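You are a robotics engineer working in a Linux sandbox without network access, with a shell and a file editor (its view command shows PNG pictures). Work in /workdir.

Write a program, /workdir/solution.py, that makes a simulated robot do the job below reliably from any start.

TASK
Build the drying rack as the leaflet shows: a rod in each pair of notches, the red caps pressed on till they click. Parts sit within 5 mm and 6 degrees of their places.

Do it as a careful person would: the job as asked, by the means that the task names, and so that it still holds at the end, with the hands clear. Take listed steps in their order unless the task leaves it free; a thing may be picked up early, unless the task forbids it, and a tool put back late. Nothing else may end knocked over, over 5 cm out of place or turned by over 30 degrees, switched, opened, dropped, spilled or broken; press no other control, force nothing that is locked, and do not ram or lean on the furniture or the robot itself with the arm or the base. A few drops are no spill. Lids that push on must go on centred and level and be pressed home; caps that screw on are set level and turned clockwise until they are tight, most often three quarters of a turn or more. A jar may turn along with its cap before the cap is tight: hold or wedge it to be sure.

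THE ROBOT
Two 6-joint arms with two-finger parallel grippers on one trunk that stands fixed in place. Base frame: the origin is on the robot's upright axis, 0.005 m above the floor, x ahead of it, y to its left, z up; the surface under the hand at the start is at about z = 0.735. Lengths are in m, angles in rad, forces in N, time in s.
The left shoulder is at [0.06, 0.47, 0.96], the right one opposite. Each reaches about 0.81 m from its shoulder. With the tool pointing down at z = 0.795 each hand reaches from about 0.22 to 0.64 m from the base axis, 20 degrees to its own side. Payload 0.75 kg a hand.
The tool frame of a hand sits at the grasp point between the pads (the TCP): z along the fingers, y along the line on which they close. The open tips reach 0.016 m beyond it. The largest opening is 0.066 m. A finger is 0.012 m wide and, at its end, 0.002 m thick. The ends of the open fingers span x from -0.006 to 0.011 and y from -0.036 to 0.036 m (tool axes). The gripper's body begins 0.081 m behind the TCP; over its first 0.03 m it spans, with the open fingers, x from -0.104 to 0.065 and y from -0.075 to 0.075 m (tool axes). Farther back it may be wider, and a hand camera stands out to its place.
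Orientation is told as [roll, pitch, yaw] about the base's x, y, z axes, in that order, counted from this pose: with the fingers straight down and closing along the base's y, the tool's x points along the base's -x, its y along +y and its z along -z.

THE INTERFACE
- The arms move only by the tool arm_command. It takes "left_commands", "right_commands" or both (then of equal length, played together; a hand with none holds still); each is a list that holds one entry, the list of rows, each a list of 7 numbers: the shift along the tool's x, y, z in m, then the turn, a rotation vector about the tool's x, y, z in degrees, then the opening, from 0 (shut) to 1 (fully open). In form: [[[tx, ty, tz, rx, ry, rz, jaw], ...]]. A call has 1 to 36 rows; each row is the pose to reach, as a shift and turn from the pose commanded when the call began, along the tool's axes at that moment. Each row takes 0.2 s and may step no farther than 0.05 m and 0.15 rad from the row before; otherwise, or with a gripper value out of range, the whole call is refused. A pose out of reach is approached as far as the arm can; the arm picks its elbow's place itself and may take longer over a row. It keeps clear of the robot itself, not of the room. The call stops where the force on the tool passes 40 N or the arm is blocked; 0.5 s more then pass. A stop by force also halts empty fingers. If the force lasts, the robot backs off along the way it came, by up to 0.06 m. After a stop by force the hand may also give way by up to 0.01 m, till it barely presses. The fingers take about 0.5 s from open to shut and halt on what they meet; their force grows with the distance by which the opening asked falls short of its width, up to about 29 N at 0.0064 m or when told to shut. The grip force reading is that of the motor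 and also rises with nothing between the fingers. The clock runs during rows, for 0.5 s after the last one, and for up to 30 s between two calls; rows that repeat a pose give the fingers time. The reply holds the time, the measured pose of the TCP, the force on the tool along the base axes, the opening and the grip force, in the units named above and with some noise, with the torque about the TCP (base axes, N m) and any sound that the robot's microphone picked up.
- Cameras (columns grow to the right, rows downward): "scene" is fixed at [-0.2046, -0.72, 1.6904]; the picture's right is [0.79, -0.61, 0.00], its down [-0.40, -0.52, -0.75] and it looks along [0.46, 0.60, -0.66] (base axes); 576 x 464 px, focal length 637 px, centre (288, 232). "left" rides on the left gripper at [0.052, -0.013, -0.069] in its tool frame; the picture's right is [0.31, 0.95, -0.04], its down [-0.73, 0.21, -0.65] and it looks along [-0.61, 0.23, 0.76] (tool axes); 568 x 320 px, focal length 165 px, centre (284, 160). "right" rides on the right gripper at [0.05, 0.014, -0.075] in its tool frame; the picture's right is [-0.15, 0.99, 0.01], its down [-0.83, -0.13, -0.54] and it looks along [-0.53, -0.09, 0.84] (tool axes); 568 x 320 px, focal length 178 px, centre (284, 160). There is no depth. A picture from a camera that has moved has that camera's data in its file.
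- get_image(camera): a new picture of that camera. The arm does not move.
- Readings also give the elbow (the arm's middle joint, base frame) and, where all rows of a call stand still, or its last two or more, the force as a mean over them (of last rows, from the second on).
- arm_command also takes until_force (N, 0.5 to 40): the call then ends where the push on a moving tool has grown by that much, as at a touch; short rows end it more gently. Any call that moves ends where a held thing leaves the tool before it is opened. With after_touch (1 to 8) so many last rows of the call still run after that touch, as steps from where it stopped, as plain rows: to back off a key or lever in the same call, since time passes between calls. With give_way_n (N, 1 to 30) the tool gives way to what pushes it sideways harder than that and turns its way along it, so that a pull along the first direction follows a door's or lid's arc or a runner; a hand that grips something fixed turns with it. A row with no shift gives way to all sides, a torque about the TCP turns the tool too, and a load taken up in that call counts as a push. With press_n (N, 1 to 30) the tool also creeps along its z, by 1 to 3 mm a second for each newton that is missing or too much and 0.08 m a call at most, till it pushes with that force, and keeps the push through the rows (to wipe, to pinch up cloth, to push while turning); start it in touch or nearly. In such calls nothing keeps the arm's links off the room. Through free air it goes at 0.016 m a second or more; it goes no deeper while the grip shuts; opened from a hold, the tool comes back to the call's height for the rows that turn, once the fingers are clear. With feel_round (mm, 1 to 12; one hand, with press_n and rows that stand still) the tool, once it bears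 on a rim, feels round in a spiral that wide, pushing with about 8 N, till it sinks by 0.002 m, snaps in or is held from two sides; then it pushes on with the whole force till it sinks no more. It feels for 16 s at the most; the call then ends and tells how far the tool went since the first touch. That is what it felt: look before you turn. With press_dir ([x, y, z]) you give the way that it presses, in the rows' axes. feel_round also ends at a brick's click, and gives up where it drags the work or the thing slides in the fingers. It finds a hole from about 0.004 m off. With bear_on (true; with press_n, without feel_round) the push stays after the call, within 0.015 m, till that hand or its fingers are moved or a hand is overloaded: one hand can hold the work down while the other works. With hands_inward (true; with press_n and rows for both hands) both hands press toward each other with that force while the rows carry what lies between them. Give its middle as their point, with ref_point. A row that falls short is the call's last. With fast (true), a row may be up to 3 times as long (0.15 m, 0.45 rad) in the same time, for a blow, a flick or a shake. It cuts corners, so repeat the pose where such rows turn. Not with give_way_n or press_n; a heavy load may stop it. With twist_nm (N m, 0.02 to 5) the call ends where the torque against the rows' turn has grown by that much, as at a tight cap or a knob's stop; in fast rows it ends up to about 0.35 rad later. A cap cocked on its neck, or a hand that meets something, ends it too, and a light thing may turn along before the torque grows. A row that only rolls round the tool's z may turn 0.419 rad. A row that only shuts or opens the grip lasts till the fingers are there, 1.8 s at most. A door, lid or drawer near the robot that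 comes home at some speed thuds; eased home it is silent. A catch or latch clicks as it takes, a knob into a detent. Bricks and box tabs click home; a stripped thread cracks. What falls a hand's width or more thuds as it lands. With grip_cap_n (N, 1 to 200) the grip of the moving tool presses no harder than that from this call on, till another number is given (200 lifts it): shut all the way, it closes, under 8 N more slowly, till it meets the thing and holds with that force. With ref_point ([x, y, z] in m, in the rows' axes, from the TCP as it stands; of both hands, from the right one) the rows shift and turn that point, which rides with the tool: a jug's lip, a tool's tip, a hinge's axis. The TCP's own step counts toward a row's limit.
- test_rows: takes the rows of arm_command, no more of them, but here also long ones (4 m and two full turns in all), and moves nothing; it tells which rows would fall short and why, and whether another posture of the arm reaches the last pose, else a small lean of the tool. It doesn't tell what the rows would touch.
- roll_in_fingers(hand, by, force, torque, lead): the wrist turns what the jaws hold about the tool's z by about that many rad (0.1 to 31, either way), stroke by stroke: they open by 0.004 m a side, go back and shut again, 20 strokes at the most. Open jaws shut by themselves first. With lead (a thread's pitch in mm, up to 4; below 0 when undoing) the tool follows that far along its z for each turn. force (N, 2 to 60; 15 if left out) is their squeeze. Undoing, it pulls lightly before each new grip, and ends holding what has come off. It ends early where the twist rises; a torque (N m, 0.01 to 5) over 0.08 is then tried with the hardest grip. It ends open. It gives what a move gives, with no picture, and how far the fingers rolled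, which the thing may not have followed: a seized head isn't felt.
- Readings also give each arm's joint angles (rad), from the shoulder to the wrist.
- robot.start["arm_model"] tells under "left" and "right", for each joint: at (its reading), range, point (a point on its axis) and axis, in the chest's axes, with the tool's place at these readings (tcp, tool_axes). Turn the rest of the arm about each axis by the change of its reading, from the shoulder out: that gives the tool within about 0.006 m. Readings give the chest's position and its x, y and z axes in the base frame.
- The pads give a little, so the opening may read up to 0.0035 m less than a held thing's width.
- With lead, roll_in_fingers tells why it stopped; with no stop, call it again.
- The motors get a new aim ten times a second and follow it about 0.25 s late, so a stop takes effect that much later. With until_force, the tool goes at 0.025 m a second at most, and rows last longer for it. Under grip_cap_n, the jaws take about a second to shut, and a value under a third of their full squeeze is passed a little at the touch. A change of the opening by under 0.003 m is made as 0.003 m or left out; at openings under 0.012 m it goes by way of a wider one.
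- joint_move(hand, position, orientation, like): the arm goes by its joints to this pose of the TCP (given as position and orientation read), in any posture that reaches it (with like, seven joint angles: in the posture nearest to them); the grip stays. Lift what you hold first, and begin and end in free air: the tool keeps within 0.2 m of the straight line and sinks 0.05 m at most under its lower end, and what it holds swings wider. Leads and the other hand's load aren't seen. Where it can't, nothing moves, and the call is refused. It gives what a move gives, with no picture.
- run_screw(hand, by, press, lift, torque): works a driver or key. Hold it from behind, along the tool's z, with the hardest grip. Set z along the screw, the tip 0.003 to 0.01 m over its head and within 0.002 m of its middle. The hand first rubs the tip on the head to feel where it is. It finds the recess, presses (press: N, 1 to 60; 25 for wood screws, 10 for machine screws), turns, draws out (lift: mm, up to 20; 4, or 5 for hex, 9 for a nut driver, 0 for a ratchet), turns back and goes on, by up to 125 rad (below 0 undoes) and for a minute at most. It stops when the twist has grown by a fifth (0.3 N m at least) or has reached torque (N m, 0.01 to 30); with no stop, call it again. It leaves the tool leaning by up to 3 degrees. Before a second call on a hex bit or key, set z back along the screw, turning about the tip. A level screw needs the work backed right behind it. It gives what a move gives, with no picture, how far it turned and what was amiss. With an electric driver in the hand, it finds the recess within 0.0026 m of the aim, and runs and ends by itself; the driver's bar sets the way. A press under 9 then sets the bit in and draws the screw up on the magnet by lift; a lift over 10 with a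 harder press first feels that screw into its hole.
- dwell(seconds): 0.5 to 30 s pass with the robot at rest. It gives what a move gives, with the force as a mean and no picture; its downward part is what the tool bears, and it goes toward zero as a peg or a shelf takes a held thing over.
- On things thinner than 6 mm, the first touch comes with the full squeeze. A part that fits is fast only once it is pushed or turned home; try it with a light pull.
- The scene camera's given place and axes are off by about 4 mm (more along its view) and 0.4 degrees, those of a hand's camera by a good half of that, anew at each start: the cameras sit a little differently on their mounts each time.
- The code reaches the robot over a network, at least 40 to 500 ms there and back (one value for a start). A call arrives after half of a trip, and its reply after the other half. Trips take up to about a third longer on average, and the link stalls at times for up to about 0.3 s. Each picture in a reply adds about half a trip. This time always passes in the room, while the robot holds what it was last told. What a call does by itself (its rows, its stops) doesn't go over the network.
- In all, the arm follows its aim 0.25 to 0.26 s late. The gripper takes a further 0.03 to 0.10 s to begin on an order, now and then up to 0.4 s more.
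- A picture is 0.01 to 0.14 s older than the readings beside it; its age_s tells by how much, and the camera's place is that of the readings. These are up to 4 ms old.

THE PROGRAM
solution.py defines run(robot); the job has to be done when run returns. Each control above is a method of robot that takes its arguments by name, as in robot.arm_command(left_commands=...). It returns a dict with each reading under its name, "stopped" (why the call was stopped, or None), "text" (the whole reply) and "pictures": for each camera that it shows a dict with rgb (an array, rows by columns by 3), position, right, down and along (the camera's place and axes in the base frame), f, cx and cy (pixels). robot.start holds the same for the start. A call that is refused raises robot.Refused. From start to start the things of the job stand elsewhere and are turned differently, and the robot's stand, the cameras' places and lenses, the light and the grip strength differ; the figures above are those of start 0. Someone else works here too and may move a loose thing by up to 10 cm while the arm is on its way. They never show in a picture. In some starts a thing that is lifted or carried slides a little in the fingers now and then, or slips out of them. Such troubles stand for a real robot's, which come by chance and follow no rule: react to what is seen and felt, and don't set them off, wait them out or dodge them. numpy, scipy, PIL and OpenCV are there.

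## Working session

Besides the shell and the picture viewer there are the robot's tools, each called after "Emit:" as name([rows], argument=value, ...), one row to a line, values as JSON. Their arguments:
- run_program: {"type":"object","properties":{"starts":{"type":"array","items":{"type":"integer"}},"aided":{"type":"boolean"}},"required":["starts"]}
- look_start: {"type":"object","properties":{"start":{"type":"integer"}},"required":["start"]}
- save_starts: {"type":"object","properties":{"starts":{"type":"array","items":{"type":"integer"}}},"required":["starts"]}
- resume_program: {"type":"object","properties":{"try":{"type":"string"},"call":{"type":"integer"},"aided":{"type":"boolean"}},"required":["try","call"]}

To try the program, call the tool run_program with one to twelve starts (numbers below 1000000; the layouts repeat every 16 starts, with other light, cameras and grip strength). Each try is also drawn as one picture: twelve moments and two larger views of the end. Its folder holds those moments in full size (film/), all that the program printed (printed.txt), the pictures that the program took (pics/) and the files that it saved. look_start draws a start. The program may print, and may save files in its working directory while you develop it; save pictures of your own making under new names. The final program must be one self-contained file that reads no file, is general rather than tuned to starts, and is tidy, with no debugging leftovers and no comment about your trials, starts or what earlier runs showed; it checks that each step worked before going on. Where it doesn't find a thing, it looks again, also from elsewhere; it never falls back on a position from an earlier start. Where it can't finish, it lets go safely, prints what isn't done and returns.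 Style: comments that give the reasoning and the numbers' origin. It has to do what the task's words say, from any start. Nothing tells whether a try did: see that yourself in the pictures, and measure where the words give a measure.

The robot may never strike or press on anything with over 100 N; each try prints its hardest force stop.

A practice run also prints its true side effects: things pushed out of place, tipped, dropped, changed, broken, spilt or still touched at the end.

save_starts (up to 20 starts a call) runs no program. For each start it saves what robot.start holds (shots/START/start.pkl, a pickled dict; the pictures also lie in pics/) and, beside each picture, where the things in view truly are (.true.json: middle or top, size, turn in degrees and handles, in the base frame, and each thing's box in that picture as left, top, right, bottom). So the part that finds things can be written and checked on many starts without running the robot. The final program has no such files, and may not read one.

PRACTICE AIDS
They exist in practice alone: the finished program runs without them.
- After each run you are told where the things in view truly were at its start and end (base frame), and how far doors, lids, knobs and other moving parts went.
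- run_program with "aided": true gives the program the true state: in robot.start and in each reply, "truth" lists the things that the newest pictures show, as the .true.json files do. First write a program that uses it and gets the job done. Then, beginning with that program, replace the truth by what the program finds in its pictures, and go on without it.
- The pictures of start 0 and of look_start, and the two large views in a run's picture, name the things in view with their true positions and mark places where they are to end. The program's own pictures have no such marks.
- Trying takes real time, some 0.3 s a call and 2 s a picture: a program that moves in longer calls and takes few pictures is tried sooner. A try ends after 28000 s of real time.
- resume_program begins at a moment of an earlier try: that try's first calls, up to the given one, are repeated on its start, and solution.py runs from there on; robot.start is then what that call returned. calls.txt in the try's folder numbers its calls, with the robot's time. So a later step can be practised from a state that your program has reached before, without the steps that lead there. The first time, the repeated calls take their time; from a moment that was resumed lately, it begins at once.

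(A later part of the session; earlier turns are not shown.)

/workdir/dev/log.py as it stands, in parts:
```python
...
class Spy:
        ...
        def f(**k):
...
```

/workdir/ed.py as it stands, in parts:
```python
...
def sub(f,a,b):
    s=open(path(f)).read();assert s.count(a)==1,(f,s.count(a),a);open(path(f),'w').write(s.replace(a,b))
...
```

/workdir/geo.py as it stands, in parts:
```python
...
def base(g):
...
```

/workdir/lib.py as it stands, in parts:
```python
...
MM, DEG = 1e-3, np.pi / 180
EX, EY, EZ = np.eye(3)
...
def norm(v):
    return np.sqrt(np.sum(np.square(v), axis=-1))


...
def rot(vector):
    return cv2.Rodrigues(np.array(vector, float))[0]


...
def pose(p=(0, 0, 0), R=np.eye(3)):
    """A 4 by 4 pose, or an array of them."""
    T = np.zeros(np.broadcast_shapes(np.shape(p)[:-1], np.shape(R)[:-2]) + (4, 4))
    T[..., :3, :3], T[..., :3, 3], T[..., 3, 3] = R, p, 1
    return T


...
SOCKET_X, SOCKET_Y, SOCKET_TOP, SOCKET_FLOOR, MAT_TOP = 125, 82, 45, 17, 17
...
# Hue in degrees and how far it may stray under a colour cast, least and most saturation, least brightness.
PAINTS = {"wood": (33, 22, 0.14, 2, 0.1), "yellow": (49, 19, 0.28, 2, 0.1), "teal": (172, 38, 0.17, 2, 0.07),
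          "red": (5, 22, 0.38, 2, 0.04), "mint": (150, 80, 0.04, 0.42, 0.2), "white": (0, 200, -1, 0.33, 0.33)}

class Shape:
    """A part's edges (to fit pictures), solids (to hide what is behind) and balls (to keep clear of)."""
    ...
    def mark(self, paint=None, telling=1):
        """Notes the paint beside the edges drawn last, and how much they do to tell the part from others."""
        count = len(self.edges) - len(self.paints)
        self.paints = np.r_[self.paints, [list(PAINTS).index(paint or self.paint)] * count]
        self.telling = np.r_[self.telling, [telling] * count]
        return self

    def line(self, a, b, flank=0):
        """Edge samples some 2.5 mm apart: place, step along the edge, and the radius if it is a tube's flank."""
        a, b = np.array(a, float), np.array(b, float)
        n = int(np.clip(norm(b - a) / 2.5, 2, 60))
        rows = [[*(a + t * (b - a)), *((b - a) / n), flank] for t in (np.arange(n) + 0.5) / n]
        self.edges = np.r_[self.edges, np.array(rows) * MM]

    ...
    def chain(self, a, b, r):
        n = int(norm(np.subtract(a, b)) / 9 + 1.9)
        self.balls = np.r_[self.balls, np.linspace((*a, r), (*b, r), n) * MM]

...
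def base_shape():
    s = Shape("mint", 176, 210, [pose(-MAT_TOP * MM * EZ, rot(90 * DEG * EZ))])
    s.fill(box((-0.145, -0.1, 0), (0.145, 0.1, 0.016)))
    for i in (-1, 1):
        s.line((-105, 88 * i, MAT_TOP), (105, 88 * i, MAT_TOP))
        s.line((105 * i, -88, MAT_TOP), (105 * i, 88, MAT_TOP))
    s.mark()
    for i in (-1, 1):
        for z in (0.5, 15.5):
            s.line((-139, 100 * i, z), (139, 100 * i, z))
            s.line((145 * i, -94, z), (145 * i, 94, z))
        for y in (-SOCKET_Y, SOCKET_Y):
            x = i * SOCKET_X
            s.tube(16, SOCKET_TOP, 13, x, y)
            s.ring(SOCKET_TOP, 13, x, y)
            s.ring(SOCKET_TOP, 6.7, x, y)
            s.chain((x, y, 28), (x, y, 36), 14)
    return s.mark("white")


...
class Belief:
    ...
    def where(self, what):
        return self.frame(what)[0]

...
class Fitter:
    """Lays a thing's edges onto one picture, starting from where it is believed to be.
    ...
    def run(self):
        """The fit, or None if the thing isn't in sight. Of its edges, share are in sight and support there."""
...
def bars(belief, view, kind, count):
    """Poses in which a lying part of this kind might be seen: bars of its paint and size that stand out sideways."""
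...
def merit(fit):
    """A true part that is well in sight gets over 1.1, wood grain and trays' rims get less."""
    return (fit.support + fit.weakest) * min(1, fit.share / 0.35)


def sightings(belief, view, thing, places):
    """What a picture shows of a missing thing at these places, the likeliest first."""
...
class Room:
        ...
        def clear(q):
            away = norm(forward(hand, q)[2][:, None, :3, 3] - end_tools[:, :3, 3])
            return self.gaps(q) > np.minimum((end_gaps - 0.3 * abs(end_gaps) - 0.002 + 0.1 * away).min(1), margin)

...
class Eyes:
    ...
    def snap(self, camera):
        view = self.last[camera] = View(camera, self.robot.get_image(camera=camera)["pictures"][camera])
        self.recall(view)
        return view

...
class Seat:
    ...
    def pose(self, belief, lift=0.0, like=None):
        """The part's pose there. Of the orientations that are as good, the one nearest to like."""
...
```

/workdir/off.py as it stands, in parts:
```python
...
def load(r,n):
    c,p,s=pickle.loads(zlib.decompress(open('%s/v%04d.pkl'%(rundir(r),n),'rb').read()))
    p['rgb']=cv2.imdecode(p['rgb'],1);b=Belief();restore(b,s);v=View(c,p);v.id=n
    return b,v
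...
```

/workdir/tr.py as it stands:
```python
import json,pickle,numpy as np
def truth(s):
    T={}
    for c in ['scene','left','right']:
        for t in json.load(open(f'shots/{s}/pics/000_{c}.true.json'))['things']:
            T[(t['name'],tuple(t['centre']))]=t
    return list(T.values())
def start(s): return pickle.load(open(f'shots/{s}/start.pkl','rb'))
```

```bash
cd /workdir && cat dev/log.py build.py ed.py ov.py off.py; ls src dev
```

```text
import pickle as _pk, time as _tm, copy as _cp, sys as _sys
np.set_printoptions(precision=2, suppress=True, linewidth=200)
class _D: pass
D = _D(); D.n = 0; D.calls = []; D.t = 0; D.f = open('log.txt', 'w'); D.t0 = _tm.time(); D.c = 0
def L(*a):
    print('[%4d %5.0f]' % (D.c, D.t), *a, file=D.f, flush=True)
def state(b):
    ix = {t: i for i, t in enumerate(b.things)}
    return dict(x=b.x.copy(), P=b.P.copy(), reading=dict(b.reading), opening=dict(b.opening), mount=dict(b.mount), leaflet=b.leaflet,
                things=[(ix.get(t.parent, t.parent), t.local, {k: v for k, v in vars(t).items() if k not in ('parent', 'local')}) for t in b.things],
                extra={k: v for k, v in vars(b).items() if k in ('trays',)})
def restore(b, s):
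    b.x, b.P, b.leaflet = s['x'].copy(), s['P'].copy(), s['leaflet']
    b.reading, b.opening, b.mount = dict(s['reading']), dict(s['opening']), dict(s['mount'])
    vars(b).update(s.get('extra', {}))
    for h in HANDS: b.limbs[h] = limbs(b.mount[h][:3, 3])
    for t, (p, l, e) in zip(b.things, s['things']):
        t.parent, t.local = b.things[p] if isinstance(p, int) else p, l
        vars(t).update(e)
class Spy:
    def __init__(s, r): s.r = r; s.start = r.start; s.Refused = r.Refused
    def __getattr__(s, name):
        def f(**k):
            r = getattr(s.r, name)(**k); D.c += 1
            if name == 'get_image':
                p = r['pictures'][k['camera']]; D.pic = {a: p[a] for a in p.keys()}
            elif 't' in r:
                D.t = r['t']
                if r['stopped'] or 'reach' in r['text'] or any(w in r['text'] for w in ('sound', 'click', 'thud', 'hear', 'microph')) or 'press_n' in k or 'short' in r['text']:
                    L('TEXT', name, ' | '.join(l for l in r['text'].split('\n') if not l.startswith(('left_', 'right_', 'chest', 't:')))[:500])
            return r
        return f
_snap = Eyes.snap
def snap(self, camera):
    v = _snap(self, camera); D.n += 1; v.id = D.n
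    p = dict(D.pic); p['rgb'] = cv2.imencode('.png', np.array(p['rgb']))[1]
    import zlib
    open('v%04d.pkl' % D.n, 'wb').write(zlib.compress(_pk.dumps((camera, p, state(self.belief))), 1))
    return v
Eyes.snap = snap
_study = Eyes.study
def study(self, view, things):
    b = self.belief
    before = {t: b.relative(view.camera, t)[0] for t in things}
    fits = _study(self, view, things)
    o = ''
    for t, f in fits.items():
        g = gap(before[t], b.relative(view.camera, t)[0])
        o += ' %s%d %.2f/%d(%.1f,%.1f)' % (t.kind[:4], b.things.index(t), f.support, f.length, norm(g[:3]) / MM, norm(g[3:]) / DEG)
    L('  see v%d %s' % (getattr(view, 'id', 0), view.camera), o)
    return fits
Eyes.study = study
_send = Arms.send
def send(self, hand, poses, **o):
    try: _send(self, hand, poses, **o)
    finally:
        r = self.reply
        D.calls.append((hand, _sys._getframe(2).f_code.co_name, len(poses), inverse(hand, poses[-1]), self.belief.reading[hand].copy(), self.trim[hand].copy(), list(r[hand + '_wrist_force']) + list(r[hand + '_moment']), D.t, D.c, r[hand + '_opening']))
Arms.send = send
def finish():
    _pk.dump(D.calls, open('calls.pkl', 'wb')); print('calls', D.c, 't', D.t, 'wall %.0f' % (_tm.time() - D.t0), 'cpu %.0f' % _tm.process_time(), 'pics', D.n)
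def wrap_(cls, name, before=None, after=None):
    f = getattr(cls, name)
    def g(self, *a, **k):
        if before: before(self, *a, **k)
        try: r = f(self, *a, **k)
        except Setback as e:
            if not hasattr(e, 'logged'): e.logged = 1; L('SETBACK in', name, e.args[0])
            raise
        if after: after(r, self, *a, **k)
        return r
    setattr(cls, name, g)
def nm(b, t): return '%s%d' % (t.kind[:4], b.things.index(t))
def descr(H): return 'at%s z%s x%s' % ((apply(H, [PAD])[0] / MM).round().astype(int), H[:3, 2].round(1), H[:3, 0].round(1))
def f1(v): return '[' + ' '.join('%.1f' % x for x in np.ravel(v)) + ']'
def _stepped(r, s, hand, T, push=None):
    L('    step', hand[0], 'z%.1f' % ((s.belief.where(hand)[2, 3] - s.belief.table) / MM), 'off', f1(gap(s.belief.where(hand), T) / spread(1, 1)), '' if push is None else 'push %.1f' % push, 'F', f1(s.reply[hand + '_wrist_force']), 'o%.1f' % (s.belief.opening[hand] / MM))
wrap_(Arms, 'step', None, _stepped)
wrap_(Arms, 'travel', None, lambda r, s, hand, T: L('   travel', hand[0], _sys._getframe(2).f_code.co_name, f1(T[:3, 3] * 100), 'q', f1(s.belief.reading[hand]), 'off %.1f' % (norm(gap(s.belief.where(hand), T)[:3]) / MM)))
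wrap_(Hands, 'take', lambda s, hand, part, grips, hold: L(' TAKE', hand, nm(s.belief, part), descr(hold), 'toolz', f1((s.belief.where(part) @ hold)[:3, 2])),
      lambda r, s, hand, part, grips, hold: L('  took o%.1f' % (s.belief.opening[hand] / MM), 'grip', s.arms.reply[hand + '_grip_force']))
wrap_(Hands, 'fit', lambda s, part, grips, seat, like: L(' FIT', part.parent, nm(s.belief, part)))
wrap_(Hands, 'press', lambda s, part, seat, hand, touch: L(' PRESS', hand, descr(touch)))
def _measured(r, s, part, seat, *a):
    b = s.belief; h, aside, turn = seat.misfit(b, part)
    L('  measured', nm(b, part), 'h', f1(h / MM), 'aside %.1f turn %.1f' % (aside / MM, turn / DEG), 'sd', f1([np.sqrt(np.diag(b.uncertainty(part, m, p))) / MM for m, p in zip(seat.bearers, seat.points(b, seat.ledges[0]))]), descr(inv(part.local)) if part.parent in HANDS else '')
wrap_(Hands, 'measure', None, _measured)
wrap_(Eyes, 'seek', None, lambda r, s, kinds, n: L(' SEEK', n, 'missing', [t.kind for t in s.belief.on(None)]))
_find = find
def find(b, view, kind, least):
    m = b.missing(kind); t = _tm.process_time(); r = _find(b, view, kind, least)
    if m: L('  find v%d' % getattr(view, 'id', 0), kind, ' '.join('%s%s z%s' % (nm(b, x), f1(b.middle(x) * 100), f1(b.where(x)[:3, 2])) for x in m if x.parent), 'left', f1([merit(f) for f in r[:3]]), '%.1fs' % (_tm.process_time() - t))
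    return r
def _fill(j, seat):
    b = j.belief; ix = {t: i for i, t in enumerate(b.things)}; a = j.arms
    L('SEAT' if not seat.checks else 'recheck', j.seats.index(seat), seat.kind, f1(seat.pose(b)[:3, 3] * 100), 'base', f1(b.where(b.base)[:3, 3] / MM), '%.1f' % (heading(b.where(b.base)[:3, 0]) / DEG), 'scale %.4f' % b.scale)
    _pk.dump(dict(b=state(b), seats=[(ix.get(s.part), s.checks, s.setbacks) for s in j.seats], arms=(a.aim, a.jaws, a.trim, a.astray), clicks=a.clicks, c=D.c, n=D.n), open('c%05d.pkl' % D.c, 'wb'))
    if sum(s.checks > 0 for s in j.seats) >= STOP or sum(s.setbacks for s in j.seats) > MAXSET: raise StopIteration
wrap_(Job, 'fill', _fill)
wrap_(Job, 'take_stock', lambda j, s: L('STOCK'))
wrap_(Job, 'survey')
wrap_(Job, 'forget', lambda j, t: L(' FORGET', nm(j.belief, t)))
STOP, MAXSET, RESUME = 99, 99, None
def run(robot):
    import traceback, base64, zlib
    robot = Spy(robot); j = Job(robot)
    if RESUME:
        s = _pk.loads(zlib.decompress(base64.b64decode(RESUME))); b = j.belief; restore(b, s['b']); a = j.arms
        a.aim, a.jaws, a.trim, a.astray = s['arms']; a.clicks = s.get('clicks', 0); D.c += s['c']; D.n = s['n']; a.take_in(robot.start)
        for seat, (p, d, n) in zip(j.seats, s['seats']): seat.part, seat.checks, seat.setbacks = None if p is None else b.things[p], d, 0
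        j.grips = {kind: Grips(b, kind) for kind in list(KIT)[1:]}
    try: print('gave up:', j.work())
    except StopIteration: pass
    except Exception: L(traceback.format_exc()); print(traceback.format_exc()[-700:])
    print('done', sum(s.checks > 0 for s in j.seats)); finish()
"""build.py            -> final file
build.py dev [STOP=n] [MAXSET=n] [resume=RUN:START:CALL] [extra.py]"""
import sys,glob,base64,zlib
def source(dev,last='y'):
    fs=sorted(glob.glob('/workdir/src/[a-%s]_*.py'%last))
    s=''.join(open(f).read() for f in fs)
    for d in dev:
        if d.startswith('resume='):
            r,st,c=d[7:].split(':');f=glob.glob('/workdir/runs/%03d_start%s*/c%05d.pkl'%(int(r),st,int(c)))[0]
            s+='\nRESUME=%r\n'%base64.b64encode(zlib.compress(open(f,'rb').read()))
        elif '=' in d: s+='\n'+d+'\n'
        else: s+='\n\n'+open('/workdir/'+('dev/log.py' if d=='dev' else d)).read()
    return s
if __name__=='__main__':
    s=source(sys.argv[1:],'z');compile(s,'solution.py','exec')
    open('/workdir/solution.py','w').write(s)
"""from ed import *: sub(file, old, new) / cut(file, start, end, new)"""
import glob
def path(f): return f if '.' in f else glob.glob('/workdir/src/%s_*.py'%f)[0]
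def sub(f,a,b):
    s=open(path(f)).read();assert s.count(a)==1,(f,s.count(a),a);open(path(f),'w').write(s.replace(a,b))
def cut(f,a,e,b):
    s=open(path(f)).read();assert s.count(a)==1,(f,s.count(a),a);i=s.index(a);j=s.index(e,i+1) if e else len(s)
    open(path(f),'w').write(s[:i]+b+s[j:])
"""ov.py RUN:START cols zoom ids... : overlays of belief before each picture (suffix f: after a fit)"""
from off import *
ims=[]
for a in sys.argv[4:]:
    b,v=load(sys.argv[1],int(a.rstrip('fr')))
    if a[-1]=='f':
        for t in b.known():
            f=Fitter(b,v,t).run()
            if f and f.support>.42: b.learn(*f.update)
    z=float(sys.argv[3])
    im=cv2.resize(v.rgb[:,:,::-1],None,fx=z,fy=z,interpolation=cv2.INTER_CUBIC) if a[-1]=='r' else overlay(b,v,z)
    ims.append(label(im if v.camera=='scene' else im[:int(240*z)],a+v.camera))
mont(ims,'tmp/a.png',int(sys.argv[2]))
import build
open('/workdir/lib.py','w').write(build.source([]))
import lib
from lib import *
from mont import mont
from tr import truth,start
import pickle,time,sys,glob
np.set_printoptions(precision=2,suppress=True,linewidth=200)
def rd(r,h): return pose(r[h+'_position'],Rotation.from_euler('xyz',r[h+'_orientation']).as_matrix()@np.diag([-1.,1,-1]))
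def fresh(S):
    b=Belief();V={c:View(c,S['pictures'][c]) for c in('scene','left','right')}
    b.mount['scene']=V['scene'].given
    for h in HANDS:
        T=rd(S,h);b.mount[h]=inv(T)@V[h].given;b.read(h,inverse(h,T));b.opening[h]=S[h+'_opening'];b.limbs[h]=limbs(b.mount[h][:3,3])
    return b,V
def overlay(b,v,z=2,things=None,arms=False):
    im=cv2.resize(v.rgb[:,:,::-1],None,fx=z,fy=z,interpolation=cv2.INTER_CUBIC)
    for t in things or b.known():
        f=Fitter(b,v,t)
        if f.choose_visible():
            for u in (f.samples()[0]+.5)*z-.5: cv2.circle(im,(int(round(u[0])),int(round(u[1]))),1 if z>3 else 0,(255,0,200),-1)
    if arms:
        C=b.camera(v.camera)[0]
        for h in HANDS:
            L=[shifted(T,b[h,'stand']) for T in forward(h,b.posture(h))]
            for l in b.limbs[h]:
                if h==v.camera and not l.finger: continue
                P=apply(inv(C)@l.frame(L,b.opening[h]),l.skin);P=P[P[:,2]>.005]
                if len(P)>2: cv2.polylines(im,[cv2.convexHull(((v.project(P)+.5)*z).astype(np.int32))],True,(0,255,0))
    return im
import zlib
_src=open('/workdir/dev/log.py').read();exec(_src[_src.index('def state'):_src.index('class Spy')])
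def rundir(r):
    if '/' in str(r): return r
    a=str(r).split(':');return sorted(glob.glob('/workdir/runs/%s_start%s'%(('%03d'%int(a[0]),a[1]) if len(a)>1 else ('*',a[0]))))[-1]
def load(r,n):
    c,p,s=pickle.loads(zlib.decompress(open('%s/v%04d.pkl'%(rundir(r),n),'rb').read()))
    p['rgb']=cv2.imdecode(p['rgb'],1);b=Belief();restore(b,s);v=View(c,p);v.id=n
    return b,v
def label(im,t): cv2.putText(im,str(t),(5,18),0,.6,(0,255,0),2);return im
def job(r,c=None):
    f=sorted(glob.glob(rundir(r)+'/c[0-9]*.pkl'));f=f[-1] if c is None else [x for x in f if int(x[-9:-4])<=c][-1]
    s=pickle.load(open(f,'rb'));j=Job.__new__(Job);b=j.belief=Belief();restore(b,s['b']);j.steps=rack(b);j.seats=sum(j.steps,[])
    for seat,(p,d,n) in zip(j.seats,s['seats']): seat.part,seat.checks=None if p is None else b.things[p],d
    j.grips={k:Grips(b,k) for k in list(KIT)[1:]}
    return j,b
dev:
jit.py
log.py
survey.py

src:
a_math.py
b_arm.py
c_parts.py
d_belief.py
e_vision.py
f_motion.py
g_looking.py
h_seats.py
i_plan.py
j_hands.py
k_job.py
```

```bash
cd /workdir && export OMP_NUM_THREADS=1 && head -30 runs/015_start71/log.txt; python ov.py 15:71 2 1.4 8 9f 10 11f 12f 13
```

```text
[   5     4]    travel r stand_aside [41.7 -47.0 102.1] q [0.0 -0.0 1.7 -0.0 1.4 0.7] off 3.4
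[   7     9]    travel l stand_aside [54.1 59.3 98.6] q [0.2 0.5 1.1 0.0 1.5 -0.9] off 4.9
[   8     9]   find v1 base base0[48.2 -0.8 76.6] z[-0.0 0.0 1.0] left [] 0.8s
[   9    14]    travel l vantage [44.6 10.7 89.0] q [-0.5 0.6 1.6 -1.0 1.0 -0.9] off 0.3
[  10    14]   see v2 left  base0 0.95/1147(11.8,2.9)
[  11    19]    travel l vantage [38.2 -3.4 82.4] q [-1.2 0.8 1.4 1.2 0.8 -1.9] off 2.2
[  12    19]   see v3 left  base0 0.74/1407(8.8,1.6)
[  13    25]    travel l vantage [43.3 9.2 82.5] q [-0.6 0.6 2.0 -2.2 0.7 1.0] off 2.4
[  14    25]   see v4 left  base0 0.82/1488(1.2,0.5)
[  15    30]    travel l vantage [52.2 19.8 82.8] q [-0.2 0.9 1.4 -1.2 1.2 1.6] off 2.7
[  16    30]   see v5 left  base0 0.73/1069(0.9,0.5)
[  18    38]    travel l vantage [45.2 -3.6 86.6] q [-1.1 1.0 0.9 0.9 1.1 2.6] off 2.8
[  19    38]   see v6 left  base0 0.93/1400(1.2,0.2)
[  20    42]    travel l vantage [41.0 3.2 82.8] q [-1.1 0.7 1.8 1.8 0.6 0.9] off 0.8
[  21    42]   see v7 left  base0 0.93/1146(0.7,0.2)
[  23    48]    travel l stand_aside [40.9 55.8 102.2] q [0.3 -0.0 1.7 -0.0 1.4 0.9] off 0.5
[  24    52]    travel r vantage [38.3 -1.9 83.3] q [1.2 0.7 1.6 -1.3 0.8 1.9] off 3.0
[  25    52]   see v8 right  base0 0.37/1165(0.0,0.0)
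[  26    59]    travel r vantage [50.0 -18.2 87.2] q [0.2 0.8 1.3 1.1 1.4 -0.2] off 1.7
[  27    59]   see v9 right  base0 0.52/1057(5.8,1.0)
[  28    62]    travel r vantage [41.1 -18.0 82.6] q [0.3 0.6 2.1 1.9 1.1 -2.4] off 1.2
[  29    62]   see v10 right  base0 0.38/1219(0.0,0.0)
[  31    70]    travel r vantage [49.9 -16.5 85.2] q [0.4 0.5 1.8 1.5 0.6 1.2] off 1.8
[  32    70]   see v11 right  base0 0.52/1296(7.4,0.4)
[  33    73]    travel r vantage [57.4 -14.6 83.4] q [0.3 1.0 1.1 1.3 1.1 2.3] off 2.1
[  34    73]   see v12 right  base0 0.50/1122(2.3,0.3)
[  36    81]    travel r vantage [39.0 -9.1 90.0] q [0.9 0.3 1.8 0.0 0.5 0.1] off 2.4
[  37    81]   see v13 right  base0 0.45/1533(0.0,0.0)
[  38    85]    travel r stand_aside [41.7 -47.0 102.2] q [0.0 -0.0 1.7 0.0 1.4 0.1] off 2.0
[  39    85]   see v1 scene  base0 0.96/1102(0.1,0.1)
```

View /workdir/tmp/a.png

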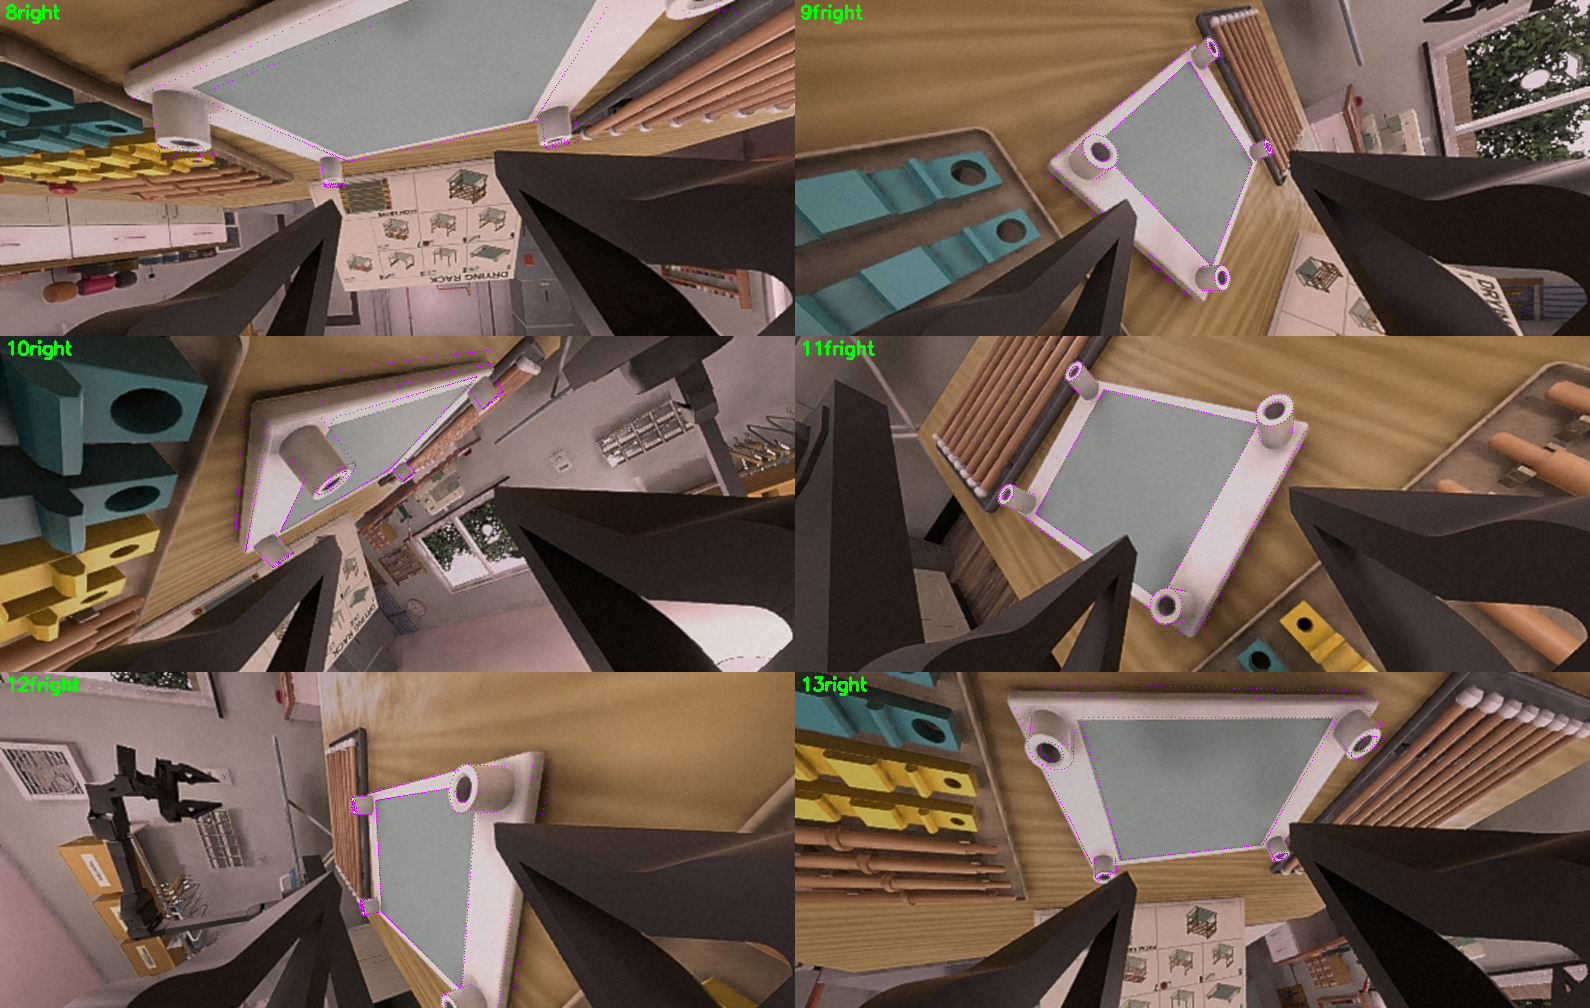

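View /workdir/runs/015_start71/film.png

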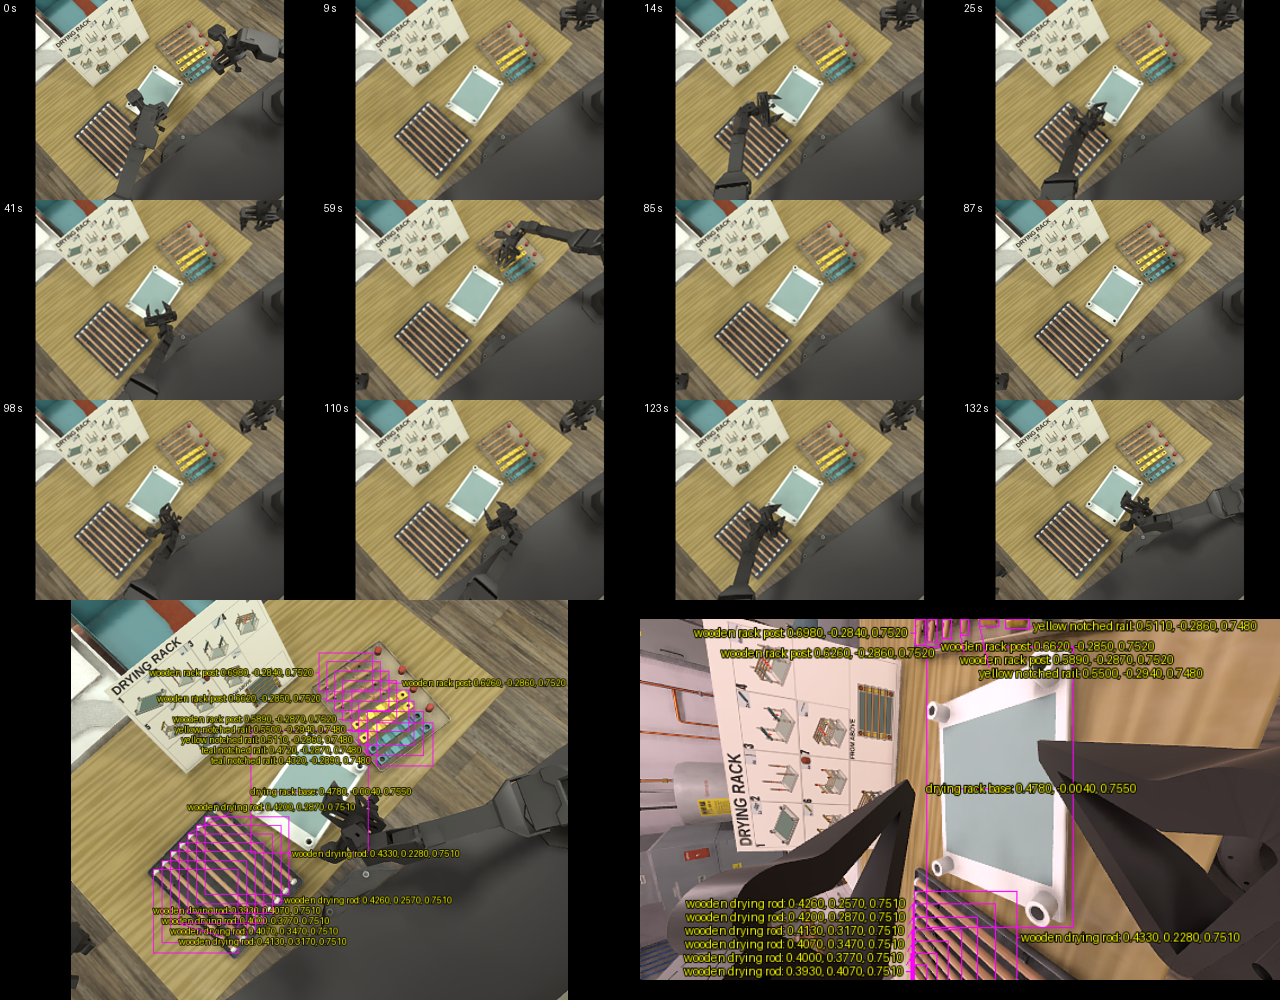

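```bash
cd /workdir && ls -la --time-style=full-iso runs/015_start71 | head -20; ls -la --time-style=full-iso runs/015_start72 | head -8; cat runs/015_start71/calls.txt | head -5; for s in 65 66 69 72 74 78 79; do echo == $s; cat runs/015_start$s/printed.txt; done; free -g
```

```text
total 8304
drwxr-xr-x  4 agent agent    4096 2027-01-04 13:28:41.885227948 +0000 .
drwxr-xr-x 40 agent agent    4096 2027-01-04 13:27:40.357225353 +0000 ..
-rw-r--r--  1 agent agent    1199 1970-01-01 00:00:00.000000000 +0000 calls.txt
drwxr-xr-x  2 agent agent    4096 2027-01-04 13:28:41.501227932 +0000 film
-rw-r--r--  1 agent agent 1592506 1970-01-01 00:00:00.000000000 +0000 film.png
-rw-r--r--  1 agent agent    3989 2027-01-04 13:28:32.317227544 +0000 log.txt
drwxr-xr-x  2 agent agent    4096 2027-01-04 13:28:29.873350490 +0000 pics
-rw-r--r--  1 agent agent      51 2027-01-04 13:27:59.009226140 +0000 printed.txt
-rw-r--r--  1 agent agent  108771 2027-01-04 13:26:47.500793768 +0000 solution.py
-rw-r--r--  1 agent agent  480520 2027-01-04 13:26:55.569223464 +0000 v0001.pkl
-rw-r--r--  1 agent agent  271391 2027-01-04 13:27:00.213223660 +0000 v0002.pkl
-rw-r--r--  1 agent agent  273942 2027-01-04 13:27:05.145223868 +0000 v0003.pkl
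-rw-r--r--  1 agent agent  288022 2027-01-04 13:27:10.101224077 +0000 v0004.pkl
-rw-r--r--  1 agent agent  273147 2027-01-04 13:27:13.661224227 +0000 v0005.pkl
-rw-r--r--  1 agent agent  294439 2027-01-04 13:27:19.877224489 +0000 v0006.pkl
-rw-r--r--  1 agent agent  265401 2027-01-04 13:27:23.021224622 +0000 v0007.pkl
-rw-r--r--  1 agent agent  299888 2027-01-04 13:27:30.729224947 +0000 v0008.pkl
-rw-r--r--  1 agent agent  323188 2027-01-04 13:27:35.933225166 +0000 v0009.pkl
-rw-r--r--  1 agent agent  329739 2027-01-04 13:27:39.317225309 +0000 v0010.pkl
total 225876
drwxr-xr-x  4 agent agent   20480 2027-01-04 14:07:19.873325717 +0000 .
drwxr-xr-x 40 agent agent    4096 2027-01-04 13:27:40.357225353 +0000 ..
-rw-r--r--  1 agent agent  290400 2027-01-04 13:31:33.892316781 +0000 c00061.pkl
-rw-r--r--  1 agent agent  290422 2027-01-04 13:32:34.529164132 +0000 c00105.pkl
-rw-r--r--  1 agent agent  290423 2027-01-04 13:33:41.541240587 +0000 c00157.pkl
-rw-r--r--  1 agent agent  290424 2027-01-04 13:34:35.885933323 +0000 c00196.pkl
-rw-r--r--  1 agent agent  290425 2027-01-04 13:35:35.734035349 +0000 c00239.pkl
1 0.1 s get_image
2 0.5 s get_image
3 0.8 s get_image
4 2.0 s joint_move
5 4.1 s arm_command
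== 65
Trying again: the fingers don't get round the cap
Trying again: something is in the way of the right hand
Trying again: the fingers don't get round the cap
gave up: None
done 20
calls 1352 t 2024.9 wall 2564 cpu 288 pics 417
== 66
Trying again: something is in the way of the left hand
gave up: None
done 20
calls 1282 t 1757.7 wall 2384 cpu 316 pics 409
== 69
Trying again: something is in the way of the right hand
gave up: None
done 20
calls 1227 t 1962.5 wall 2424 cpu 213 pics 388
== 72
Trying again: something is in the way of the right hand
Trying again: something is in the way of the right hand
gave up: None
done 20
calls 1304 t 1882.5 wall 2348 cpu 238 pics 401
== 74
Trying again: the fingers don't get round the post
Trying again: something is in the way of the right hand
Trying again: the fingers don't get round the cap
Trying again: the fingers don't get round the cap
gave up: None
done 20
calls 1314 t 1774.4 wall 2334 cpu 263 pics 405
== 78
Trying again: something is in the way of the right hand
gave up: None
done 20
calls 1218 t 2065.9 wall 2519 cpu 256 pics 392
== 79
Trying again: the cap isn't where it should be
gave up: None
done 20
calls 1232 t 1618.0 wall 2151 cpu 249 pics 383
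               total        used        free      shared  buff/cache   available
Mem:               3           0           3           0           0           3
Swap:              0           0           0
```

```bash
cd /workdir && export OMP_NUM_THREADS=1; cat > e1.py <<'E'
from ed import *
sub('c','''PAINTS = {"wood": (33, 22, 0.14, 2, 0.1), "yellow": (49, 19, 0.28, 2, 0.1), "teal": (172, 38, 0.17, 2, 0.07),
          "red": (5, 22, 0.38, 2, 0.04), "mint": (150, 80, 0.04, 0.42, 0.2), "white": (0, 200, -1, 0.33, 0.33)}''',
'''PAINTS = {"wood": (32, 23, 0.14, 2, 0.1), "yellow": (48, 20, 0.28, 2, 0.1), "teal": (167, 48, 0.17, 2, 0.07),
          "red": (5, 22, 0.38, 2, 0.04), "white": (0, 200, -1, 0.35, 0.3)}''')
sub('c','Shape("mint", 176, 210, [pose(-MAT_TOP * MM * EZ, rot(90 * DEG * EZ))])','Shape("white", 176, 210, [pose(-MAT_TOP * MM * EZ, rot(90 * DEG * EZ))])  # it is found by its pale mat')
sub('c','''        s.line((105 * i, -88, MAT_TOP), (105 * i, 88, MAT_TOP))
    s.mark()
    for i in (-1, 1):
''','''        s.line((105 * i, -88, MAT_TOP), (105 * i, 88, MAT_TOP))
''')
sub('c','''            s.chain((x, y, 28), (x, y, 36), 14)
    return s.mark("white")''','''            s.chain((x, y, 28), (x, y, 36), 14)
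    return s.mark()''')
sub('g','''    def snap(self, camera):
''','''    def snap(self, camera):
        self.last[camera].maps.clear()  # they are large, and can be drawn anew
''')
E
python e1.py; cat > t_base.py <<'E'
from off import *
for d in sorted(glob.glob('runs/01[0-5]_*')):
    try: b,v=load(d,1); b2,_=load(d,9)
    except Exception: continue
    if v.camera!='scene' or not b2.base.parent: continue
    B=b2.where(b2.base)
    P=bars(b,v,'base',10)
    rank=[i for i,T in enumerate(P) if norm((T-B)[:2,3])<.03 and abs(T[:3,0]@B[:3,1])>.97]
    fits=sightings(b,v,b.base,P)
    print(d,rank,[(round(merit(f),2),int(norm((f.pose-B)[:2,3])/MM)) for f in fits[:4]])
for i in range(8,14):
    b,v=load('15:71',i);f=Fitter(b,v,b.base).run();print(i,f.support)
E
python t_base.py
```

```text
runs/011_start12 [0, 1] [(np.float64(1.75), 2), (np.float64(1.75), 2), (np.float64(0.87), 416), (np.float64(0.77), 701)]
runs/011_start3 [4] [(np.float64(1.71), 5), (np.float64(0.75), 347)]
runs/011_start32 [0] [(np.float64(1.75), 10), (np.float64(1.72), 11), (np.float64(0.68), 496)]
runs/012_start12 [0, 1] [(np.float64(1.75), 2), (np.float64(1.75), 2), (np.float64(0.84), 720), (np.float64(0.68), 392)]
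runs/012_start3 [4] [(np.float64(1.72), 6), (np.float64(0.74), 347)]
runs/012_start32 [0] [(np.float64(1.75), 10), (np.float64(1.72), 11), (np.float64(0.63), 496)]
runs/013_start12 [0, 1] [(np.float64(1.75), 4), (np.float64(1.75), 4), (np.float64(0.92), 424), (np.float64(0.72), 394)]
runs/013_start3 [4] [(np.float64(1.71), 7), (np.float64(0.72), 347)]
runs/013_start32 [0] [(np.float64(1.75), 8), (np.float64(1.72), 10), (np.float64(0.65), 496)]
runs/014_start48 [4] [(np.float64(1.8), 2), (np.float64(0.68), 464), (np.float64(0.61), 383)]
runs/014_start49 [1, 2] [(np.float64(1.73), 10), (np.float64(1.73), 10), (np.float64(0.81), 722), (np.float64(0.67), 419)]
runs/014_start50 [6, 7] [(np.float64(1.59), 3), (np.float64(1.59), 4), (np.float64(0.71), 716)]
runs/014_start52 [0, 2] [(np.float64(1.72), 2), (np.float64(1.72), 2)]
runs/014_start53 [2, 5] [(np.float64(1.45), 7), (np.float64(1.44), 7), (np.float64(0.75), 882)]
runs/014_start55 [0, 2] [(np.float64(1.7), 10), (np.float64(1.7), 11), (np.float64(1.67), 9)]
runs/014_start56 [2] [(np.float64(1.59), 19), (np.float64(1.58), 11)]
runs/014_start61 [5] [(np.float64(1.81), 5), (np.float64(0.76), 627), (np.float64(0.73), 45), (np.float64(0.68), 627)]
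runs/015_start65 [0] [(np.float64(1.7), 4), (np.float64(1.69), 4), (np.float64(1.67), 6)]
runs/015_start66 [6] [(np.float64(1.65), 7), (np.float64(0.94), 595), (np.float64(0.9), 919)]
runs/015_start69 [2] [(np.float64(1.74), 3), (np.float64(1.74), 3), (np.float64(0.85), 505), (np.float64(0.71), 855)]
runs/015_start71 [1] [(np.float64(1.92), 9), (np.float64(1.91), 9), (np.float64(1.38), 742), (np.float64(1.07), 713)]
runs/015_start72 [0, 1] [(np.float64(1.7), 4), (np.float64(1.7), 7), (np.float64(0.76), 297), (np.float64(0.37), 760)]
runs/015_start74 [0, 2] [(np.float64(1.78), 8), (np.float64(1.78), 8)]
runs/015_start78 [1] [(np.float64(1.83), 0), (np.float64(0.75), 695), (np.float64(0.63), 349)]
runs/015_start79 [2, 6] [(np.float64(1.56), 3), (np.float64(1.56), 3), (np.float64(0.38), 645)]
8 0.7475792922049305
9 0.8421088532140284
10 0.6071802705067297
11 0.8169362696754294
12 0.7846544357843007
13 0.7609246286316
```

```bash
cd /workdir && for s in 65 66 69 72 74 78; do echo "=== $s"; grep -B9 SETBACK runs/015_start$s/log.txt | grep -v "see v" | cut -c1-150; done
```

```text
=== 65
[1035  1552]     step r z36.1 off [0.9 -0.0 3.0 0.2 -0.1 -0.2]  F [-1.7 -0.2 0.4] o35.0
[1036  1552]     step r z36.8 off [-0.3 -0.6 2.3 -0.1 0.0 0.0]  F [0.0 -0.6 -1.4] o35.0
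[1038  1554]     step r z22.6 off [0.3 -2.8 -1.1 0.2 -0.0 -0.2]  F [-3.4 0.6 4.2] o35.2
[1039  1555]     step r z22.0 off [-0.3 -3.2 -0.5 0.0 0.2 -0.2]  F [0.6 2.2 3.1] o35.2
[1040  1556]     step r z21.9 off [-0.1 -3.0 -0.4 0.1 0.2 -0.3]  F [2.9 2.8 2.8] o34.8
[1041  1557]     step r z22.0 off [-0.1 -0.2 -0.1 0.0 0.0 0.0] push 0.0 F [0.9 0.9 1.8] o35.2
[1042  1558]     step r z37.1 off [2.1 1.4 2.7 0.2 -0.2 -0.0] push 0.0 F [2.4 0.5 -1.8] o35.0
[1043  1560]     step r z61.7 off [3.0 1.0 3.0 0.2 -0.6 0.1] push 0.0 F [1.5 1.1 -1.7] o35.0
[1043  1560] SETBACK in take the fingers don't get round the cap
--
[1045  1564]  SEEK 3 missing []
[1045  1564] SEAT 14 cap [40.9 -7.0 93.6] base [515.9 32.6 739.0] -103.6 scale 0.9783
[1045  1564]  TAKE right cap8 at[ 0  0 11] z[ 0.1 -0.1 -1. ] x[-0.9  0.5 -0.1] toolz [0.1 -0.1 -1.0]
[1047  1578]    travel r take [56.7 -41.0 81.5] q [0.1 0.7 1.4 -0.0 1.0 0.7] off 0.8
[1050  1581]     step r z43.2 off [1.7 0.4 0.4 0.0 -0.3 -0.2]  F [1.5 0.0 2.0] o35.0
[1051  1582]     step r z42.4 off [0.3 0.4 1.1 -0.1 0.2 0.3]  F [-1.0 -0.4 -0.2] o35.0
[1053  1584]     step r z27.2 off [-1.6 -1.4 -6.0 0.1 0.2 0.1]  F [-5.3 -0.4 8.7] o35.2
[1054  1585] SETBACK in step something is in the way of the right hand
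--
[1065  1610]     step r z46.1 off [2.4 0.2 2.9 -0.0 -0.5 -0.0]  F [-3.1 0.3 0.1] o35.0
[1066  1611]     step r z47.3 off [1.0 0.5 1.7 0.1 -0.3 -0.1]  F [0.0 -0.9 -2.2] o35.0
[1068  1613]     step r z25.9 off [0.7 1.0 0.1 0.1 -0.4 0.2]  F [-4.1 -1.0 6.4] o34.8
[1069  1614]     step r z26.9 off [-1.5 0.9 -0.9 0.0 0.0 0.0]  F [1.0 0.2 -0.9] o35.0
[1070  1615]     step r z26.9 off [-3.3 0.6 -0.9 -0.0 0.6 -0.0]  F [3.0 -0.2 -0.4] o35.0
[1071  1616]     step r z25.6 off [0.7 0.1 1.3 -0.1 0.0 0.1] push 0.0 F [0.7 -0.1 4.8] o35.0
[1072  1617]     step r z46.5 off [1.3 0.3 2.1 -0.0 -0.3 -0.1] push 0.0 F [2.3 1.0 -1.9] o35.0
[1073  1618]     step r z77.6 off [1.2 0.4 3.1 -0.0 -0.4 0.1] push 0.0 F [0.7 -0.5 -2.2] o35.0
[1073  1618] SETBACK in take the fingers don't get round the cap
=== 66
[1114  1552]    travel r stand_aside [49.7 -70.5 98.6] q [-0.5 0.5 1.1 0.0 1.5 -2.1] off 1.7
[1114  1552]  TAKE left rod15 at[0 0 0] z[ 1.  -0.  -0.3] x[-0.3  0.  -1. ] toolz [-0.3 -0.1 -1.0]
[1116  1559]    travel l take [29.5 59.9 81.8] q [0.5 0.2 2.2 0.0 1.0 0.2] off 3.6
[1119  1562]     step l z47.2 off [3.7 1.1 -0.5 0.1 -0.5 -0.3]  F [-0.3 -0.7 0.7] o24.0
[1120  1563]     step l z46.0 off [1.3 0.9 0.7 0.0 -0.3 0.0]  F [-1.3 -0.2 0.4] o24.0
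[1121  1564]     step l z49.6 off [-1.7 -1.3 -2.9 -0.3 0.6 -0.0]  F [1.4 0.6 -1.1] o24.0
[1122  1564]     step l z47.1 off [0.4 -0.9 -0.4 -0.1 0.1 0.1]  F [1.1 0.1 0.8] o24.0
[1124  1566] SETBACK in step something is in the way of the left hand
=== 69
[ 935  1523]  TAKE right cap7 at[ 0  0 11] z[-0.1 -0.1 -1. ] x[ 0.9  0.5 -0.1] toolz [0.1 -0.1 -1.0]
[ 937  1527]    travel r take [57.8 -54.0 82.4] q [-0.1 0.7 1.4 -0.1 1.0 0.4] off 1.8
[ 940  1531]     step r z48.2 off [4.2 1.5 1.3 0.1 -0.4 0.1]  F [-0.3 0.5 1.2] o35.2
[ 941  1532]     step r z47.0 off [3.2 -0.7 2.5 0.0 -0.3 0.2]  F [-2.2 -0.6 0.6] o35.2
[ 942  1533]     step r z49.8 off [-1.7 -0.0 -0.3 0.1 0.1 0.2]  F [-3.2 0.5 0.0] o35.2
[ 943  1534]     step r z49.3 off [-1.8 -0.7 0.2 -0.1 0.3 0.1]  F [4.4 -1.1 -1.8] o35.2
[ 945  1535]     step r z48.8 off [-0.2 -0.0 0.9 -0.1 0.4 -0.2]  F [3.8 -1.2 -0.9] o35.2
[ 946  1537] SETBACK in step something is in the way of the right hand
=== 72
[ 743  1096]  TAKE right cap6 at[ 0  0 11] z[-0.1 -0.1 -1. ] x[ 0.7  0.7 -0.1] toolz [-0.1 -0.1 -1.0]
[ 746  1107]    travel r take [30.2 -52.2 82.3] q [-0.1 0.1 2.4 -0.2 0.8 2.4] off 3.7
[ 749  1110]     step r z48.8 off [1.7 -0.8 0.7 0.1 -0.5 -0.3]  F [1.1 -0.3 1.2] o34.0
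[ 750  1111]     step r z50.6 off [-1.4 0.6 -1.1 0.1 0.5 0.2]  F [1.8 0.0 -1.6] o34.0
[ 751  1112]     step r z48.8 off [0.7 0.5 0.7 -0.0 -0.1 0.2]  F [0.2 0.6 1.2] o34.0
[ 753  1113]     step r z49.4 off [1.4 -0.6 0.4 0.0 -0.1 -0.1]  F [-0.8 0.2 -2.5] o34.0
[ 754  1114]     step r z49.9 off [0.7 -0.1 -0.1 0.0 -0.1 0.0]  F [-1.6 -0.2 0.0] o34.0
[ 755  1115] SETBACK in step something is in the way of the right hand
--
[ 907  1327]   measured cap5 h [-0.0] aside 0.4 turn 0.1 sd [0.6 0.8 0.9] 
[ 907  1327] SEAT 12 cap [56.3 -0.1 93.5] base [567.1 -145.4 742.2] -121.6 scale 0.9587
[ 907  1327]  TAKE right cap8 at[ 0  0 12] z[ 0.3 -0.6 -0.8] x[-0.4  0.7 -0.6] toolz [0.3 0.6 -0.8]
[ 908  1342]    travel r take [43.9 -61.3 81.2] q [-0.7 0.5 1.9 0.8 1.1 -2.3] off 3.8
[ 911  1344]     step r z42.5 off [1.1 -0.3 1.9 -0.3 -0.0 0.0]  F [0.1 -0.9 1.1] o33.8
[ 912  1345]     step r z43.5 off [0.7 -0.5 0.9 -0.2 -0.1 0.3]  F [-0.3 0.3 -1.3] o33.8
[ 914  1347] SETBACK in step something is in the way of the right hand
=== 74
[ 180   312]     step r z49.7 off [0.8 -0.6 0.9 -0.0 -0.0 0.2]  F [-4.9 -1.8 0.9] o27.1
[ 182   314]     step r z29.2 off [-1.0 -0.3 -0.0 -0.2 -0.1 -0.1]  F [-6.0 -1.6 1.0] o27.1
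[ 183   315]     step r z28.6 off [-1.4 0.1 0.6 0.2 0.0 0.1]  F [5.7 0.7 -0.9] o27.1
[ 184   316]     step r z24.7 off [2.6 1.6 4.5 0.3 -0.6 0.1]  F [7.1 3.4 -2.3] o27.1
[ 185   316]     step r z24.5 off [0.2 0.1 0.2 -0.2 0.2 0.1] push 0.0 F [-0.6 -1.3 2.0] o27.1
[ 186   318]     step r z42.8 off [2.2 -0.3 3.2 0.1 -0.5 -0.1] push 0.0 F [6.4 1.7 -1.6] o27.1
[ 187   319]     step r z73.7 off [0.8 1.4 2.3 -0.0 -0.1 -0.2] push 0.0 F [6.5 1.2 -1.1] o27.1
[ 187   319] SETBACK in take the fingers don't get round the post
--
[ 305   468]    travel r take [46.5 -43.6 80.2] q [-0.1 0.6 1.7 0.5 1.1 -2.3] off 1.7
[ 308   471]     step r z43.2 off [1.0 1.5 1.1 -0.1 -0.3 0.2]  F [0.5 0.1 1.7] o31.0
[ 309   471]     step r z42.5 off [1.7 0.0 1.8 0.2 -0.4 -0.2]  F [0.8 -0.2 -1.8] o31.0
[ 310   472]     step r z45.1 off [-1.6 -1.2 -0.8 -0.1 0.5 0.0]  F [3.0 -0.7 -2.1] o31.0
[ 311   473]     step r z43.2 off [1.7 -0.6 1.1 -0.2 -0.4 -0.1]  F [-0.4 -0.2 0.6] o31.0
[ 313   474]     step r z42.7 off [2.2 0.5 1.4 -0.1 -0.5 -0.2]  F [-0.1 0.1 -1.3] o31.0
[ 314   475]     step r z43.3 off [0.6 0.7 0.9 -0.0 -0.3 -0.1]  F [0.3 -0.1 -1.8] o31.0
[ 315   476] SETBACK in step something is in the way of the right hand
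--
[ 991  1350]     step r z45.5 off [1.1 0.9 1.2 -0.1 -0.0 -0.1]  F [-4.5 -0.6 0.1] o35.0
[ 992  1351]     step r z46.2 off [-0.5 0.6 0.5 -0.1 0.2 -0.2]  F [-3.9 -1.0 0.3] o35.0
[ 994  1353]     step r z29.6 off [-1.9 -1.6 -4.7 -0.1 0.7 -0.2]  F [-5.1 -0.6 6.5] o35.3
[ 995  1354]     step r z29.2 off [-3.1 -1.7 -4.3 -0.0 0.4 -0.1]  F [-5.3 -0.3 8.5] o35.0
[ 996  1354]     step r z29.3 off [-3.2 -1.8 -4.4 -0.0 0.4 -0.1]  F [0.4 1.3 6.0] o35.0
[ 997  1355]     step r z29.5 off [0.3 0.0 -0.2 0.1 -0.1 -0.1] push 0.0 F [-3.2 -0.8 2.4] o35.0
[ 998  1357]     step r z49.2 off [1.1 1.8 2.3 -0.2 -0.3 0.1] push 0.0 F [4.3 1.6 -1.3] o35.0
[ 999  1358]     step r z77.5 off [2.0 0.5 4.8 0.0 -0.4 0.1] push 0.0 F [4.0 1.2 -1.5] o35.0
[ 999  1358] SETBACK in take the fingers don't get round the cap
--
[1059  1445]     step r z41.3 off [0.3 -0.6 2.0 -0.1 -0.3 -0.5]  F [5.8 0.4 -1.8] o34.7
[1061  1446]     step r z42.5 off [0.3 -0.9 0.9 -0.2 -0.2 0.1]  F [-0.3 -0.8 -0.9] o34.7
[1062  1448]     step r z32.1 off [-1.9 -0.9 -6.4 -0.1 0.6 0.1]  F [-6.3 0.0 5.0] o34.3
[1063  1448]     step r z31.8 off [-2.4 -0.9 -6.1 -0.1 0.7 0.0]  F [-3.4 -0.3 6.6] o34.3
[1064  1449]     step r z31.6 off [-2.4 -0.8 -5.9 -0.1 0.7 -0.0]  F [-5.4 0.0 10.3] o34.7
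[1065  1450]     step r z32.4 off [0.4 -0.0 -0.7 0.0 -0.1 -0.2] push 0.0 F [-1.8 0.1 1.1] o34.7
[1066  1451]     step r z44.9 off [1.3 -2.1 4.9 0.0 -0.4 -0.1] push 0.0 F [5.1 -0.6 -3.3] o34.7
[1067  1453]     step r z70.3 off [0.3 -0.8 3.9 -0.1 -0.5 -0.2] push 0.0 F [4.3 0.6 -1.7] o34.7
[1067  1453] SETBACK in take the fingers don't get round the cap
=== 78
[ 740  1290] SEAT 14 cap [63.9 9.8 95.2] base [544.9 -27.2 741.1] 86.4 scale 1.0445
[ 741  1305]    travel l stand_aside [55.5 47.1 98.5] q [-0.0 0.5 1.1 -0.0 1.5 1.2] off 1.4
[ 741  1305]  TAKE right cap8 at[ 0  0 14] z[-0.6 -0.3 -0.8] x[ 0.7  0.4 -0.6] toolz [0.0 -0.7 -0.8]
[ 744  1315]    travel r take [31.2 -39.9 81.0] q [0.7 0.4 2.2 -0.6 1.1 2.7] off 3.1
[ 747  1319]     step r z44.2 off [2.4 -0.0 0.8 0.6 -0.4 0.1]  F [0.7 0.0 1.3] o36.0
[ 748  1320]     step r z46.0 off [-0.5 -0.5 -1.1 -0.1 0.2 0.0]  F [1.4 1.4 -1.2] o36.0
[ 750  1322]     step r z44.7 off [0.8 -0.1 0.3 -0.1 -0.1 -0.2]  F [0.9 0.1 -0.5] o36.0
[ 751  1323] SETBACK in step something is in the way of the right hand
```

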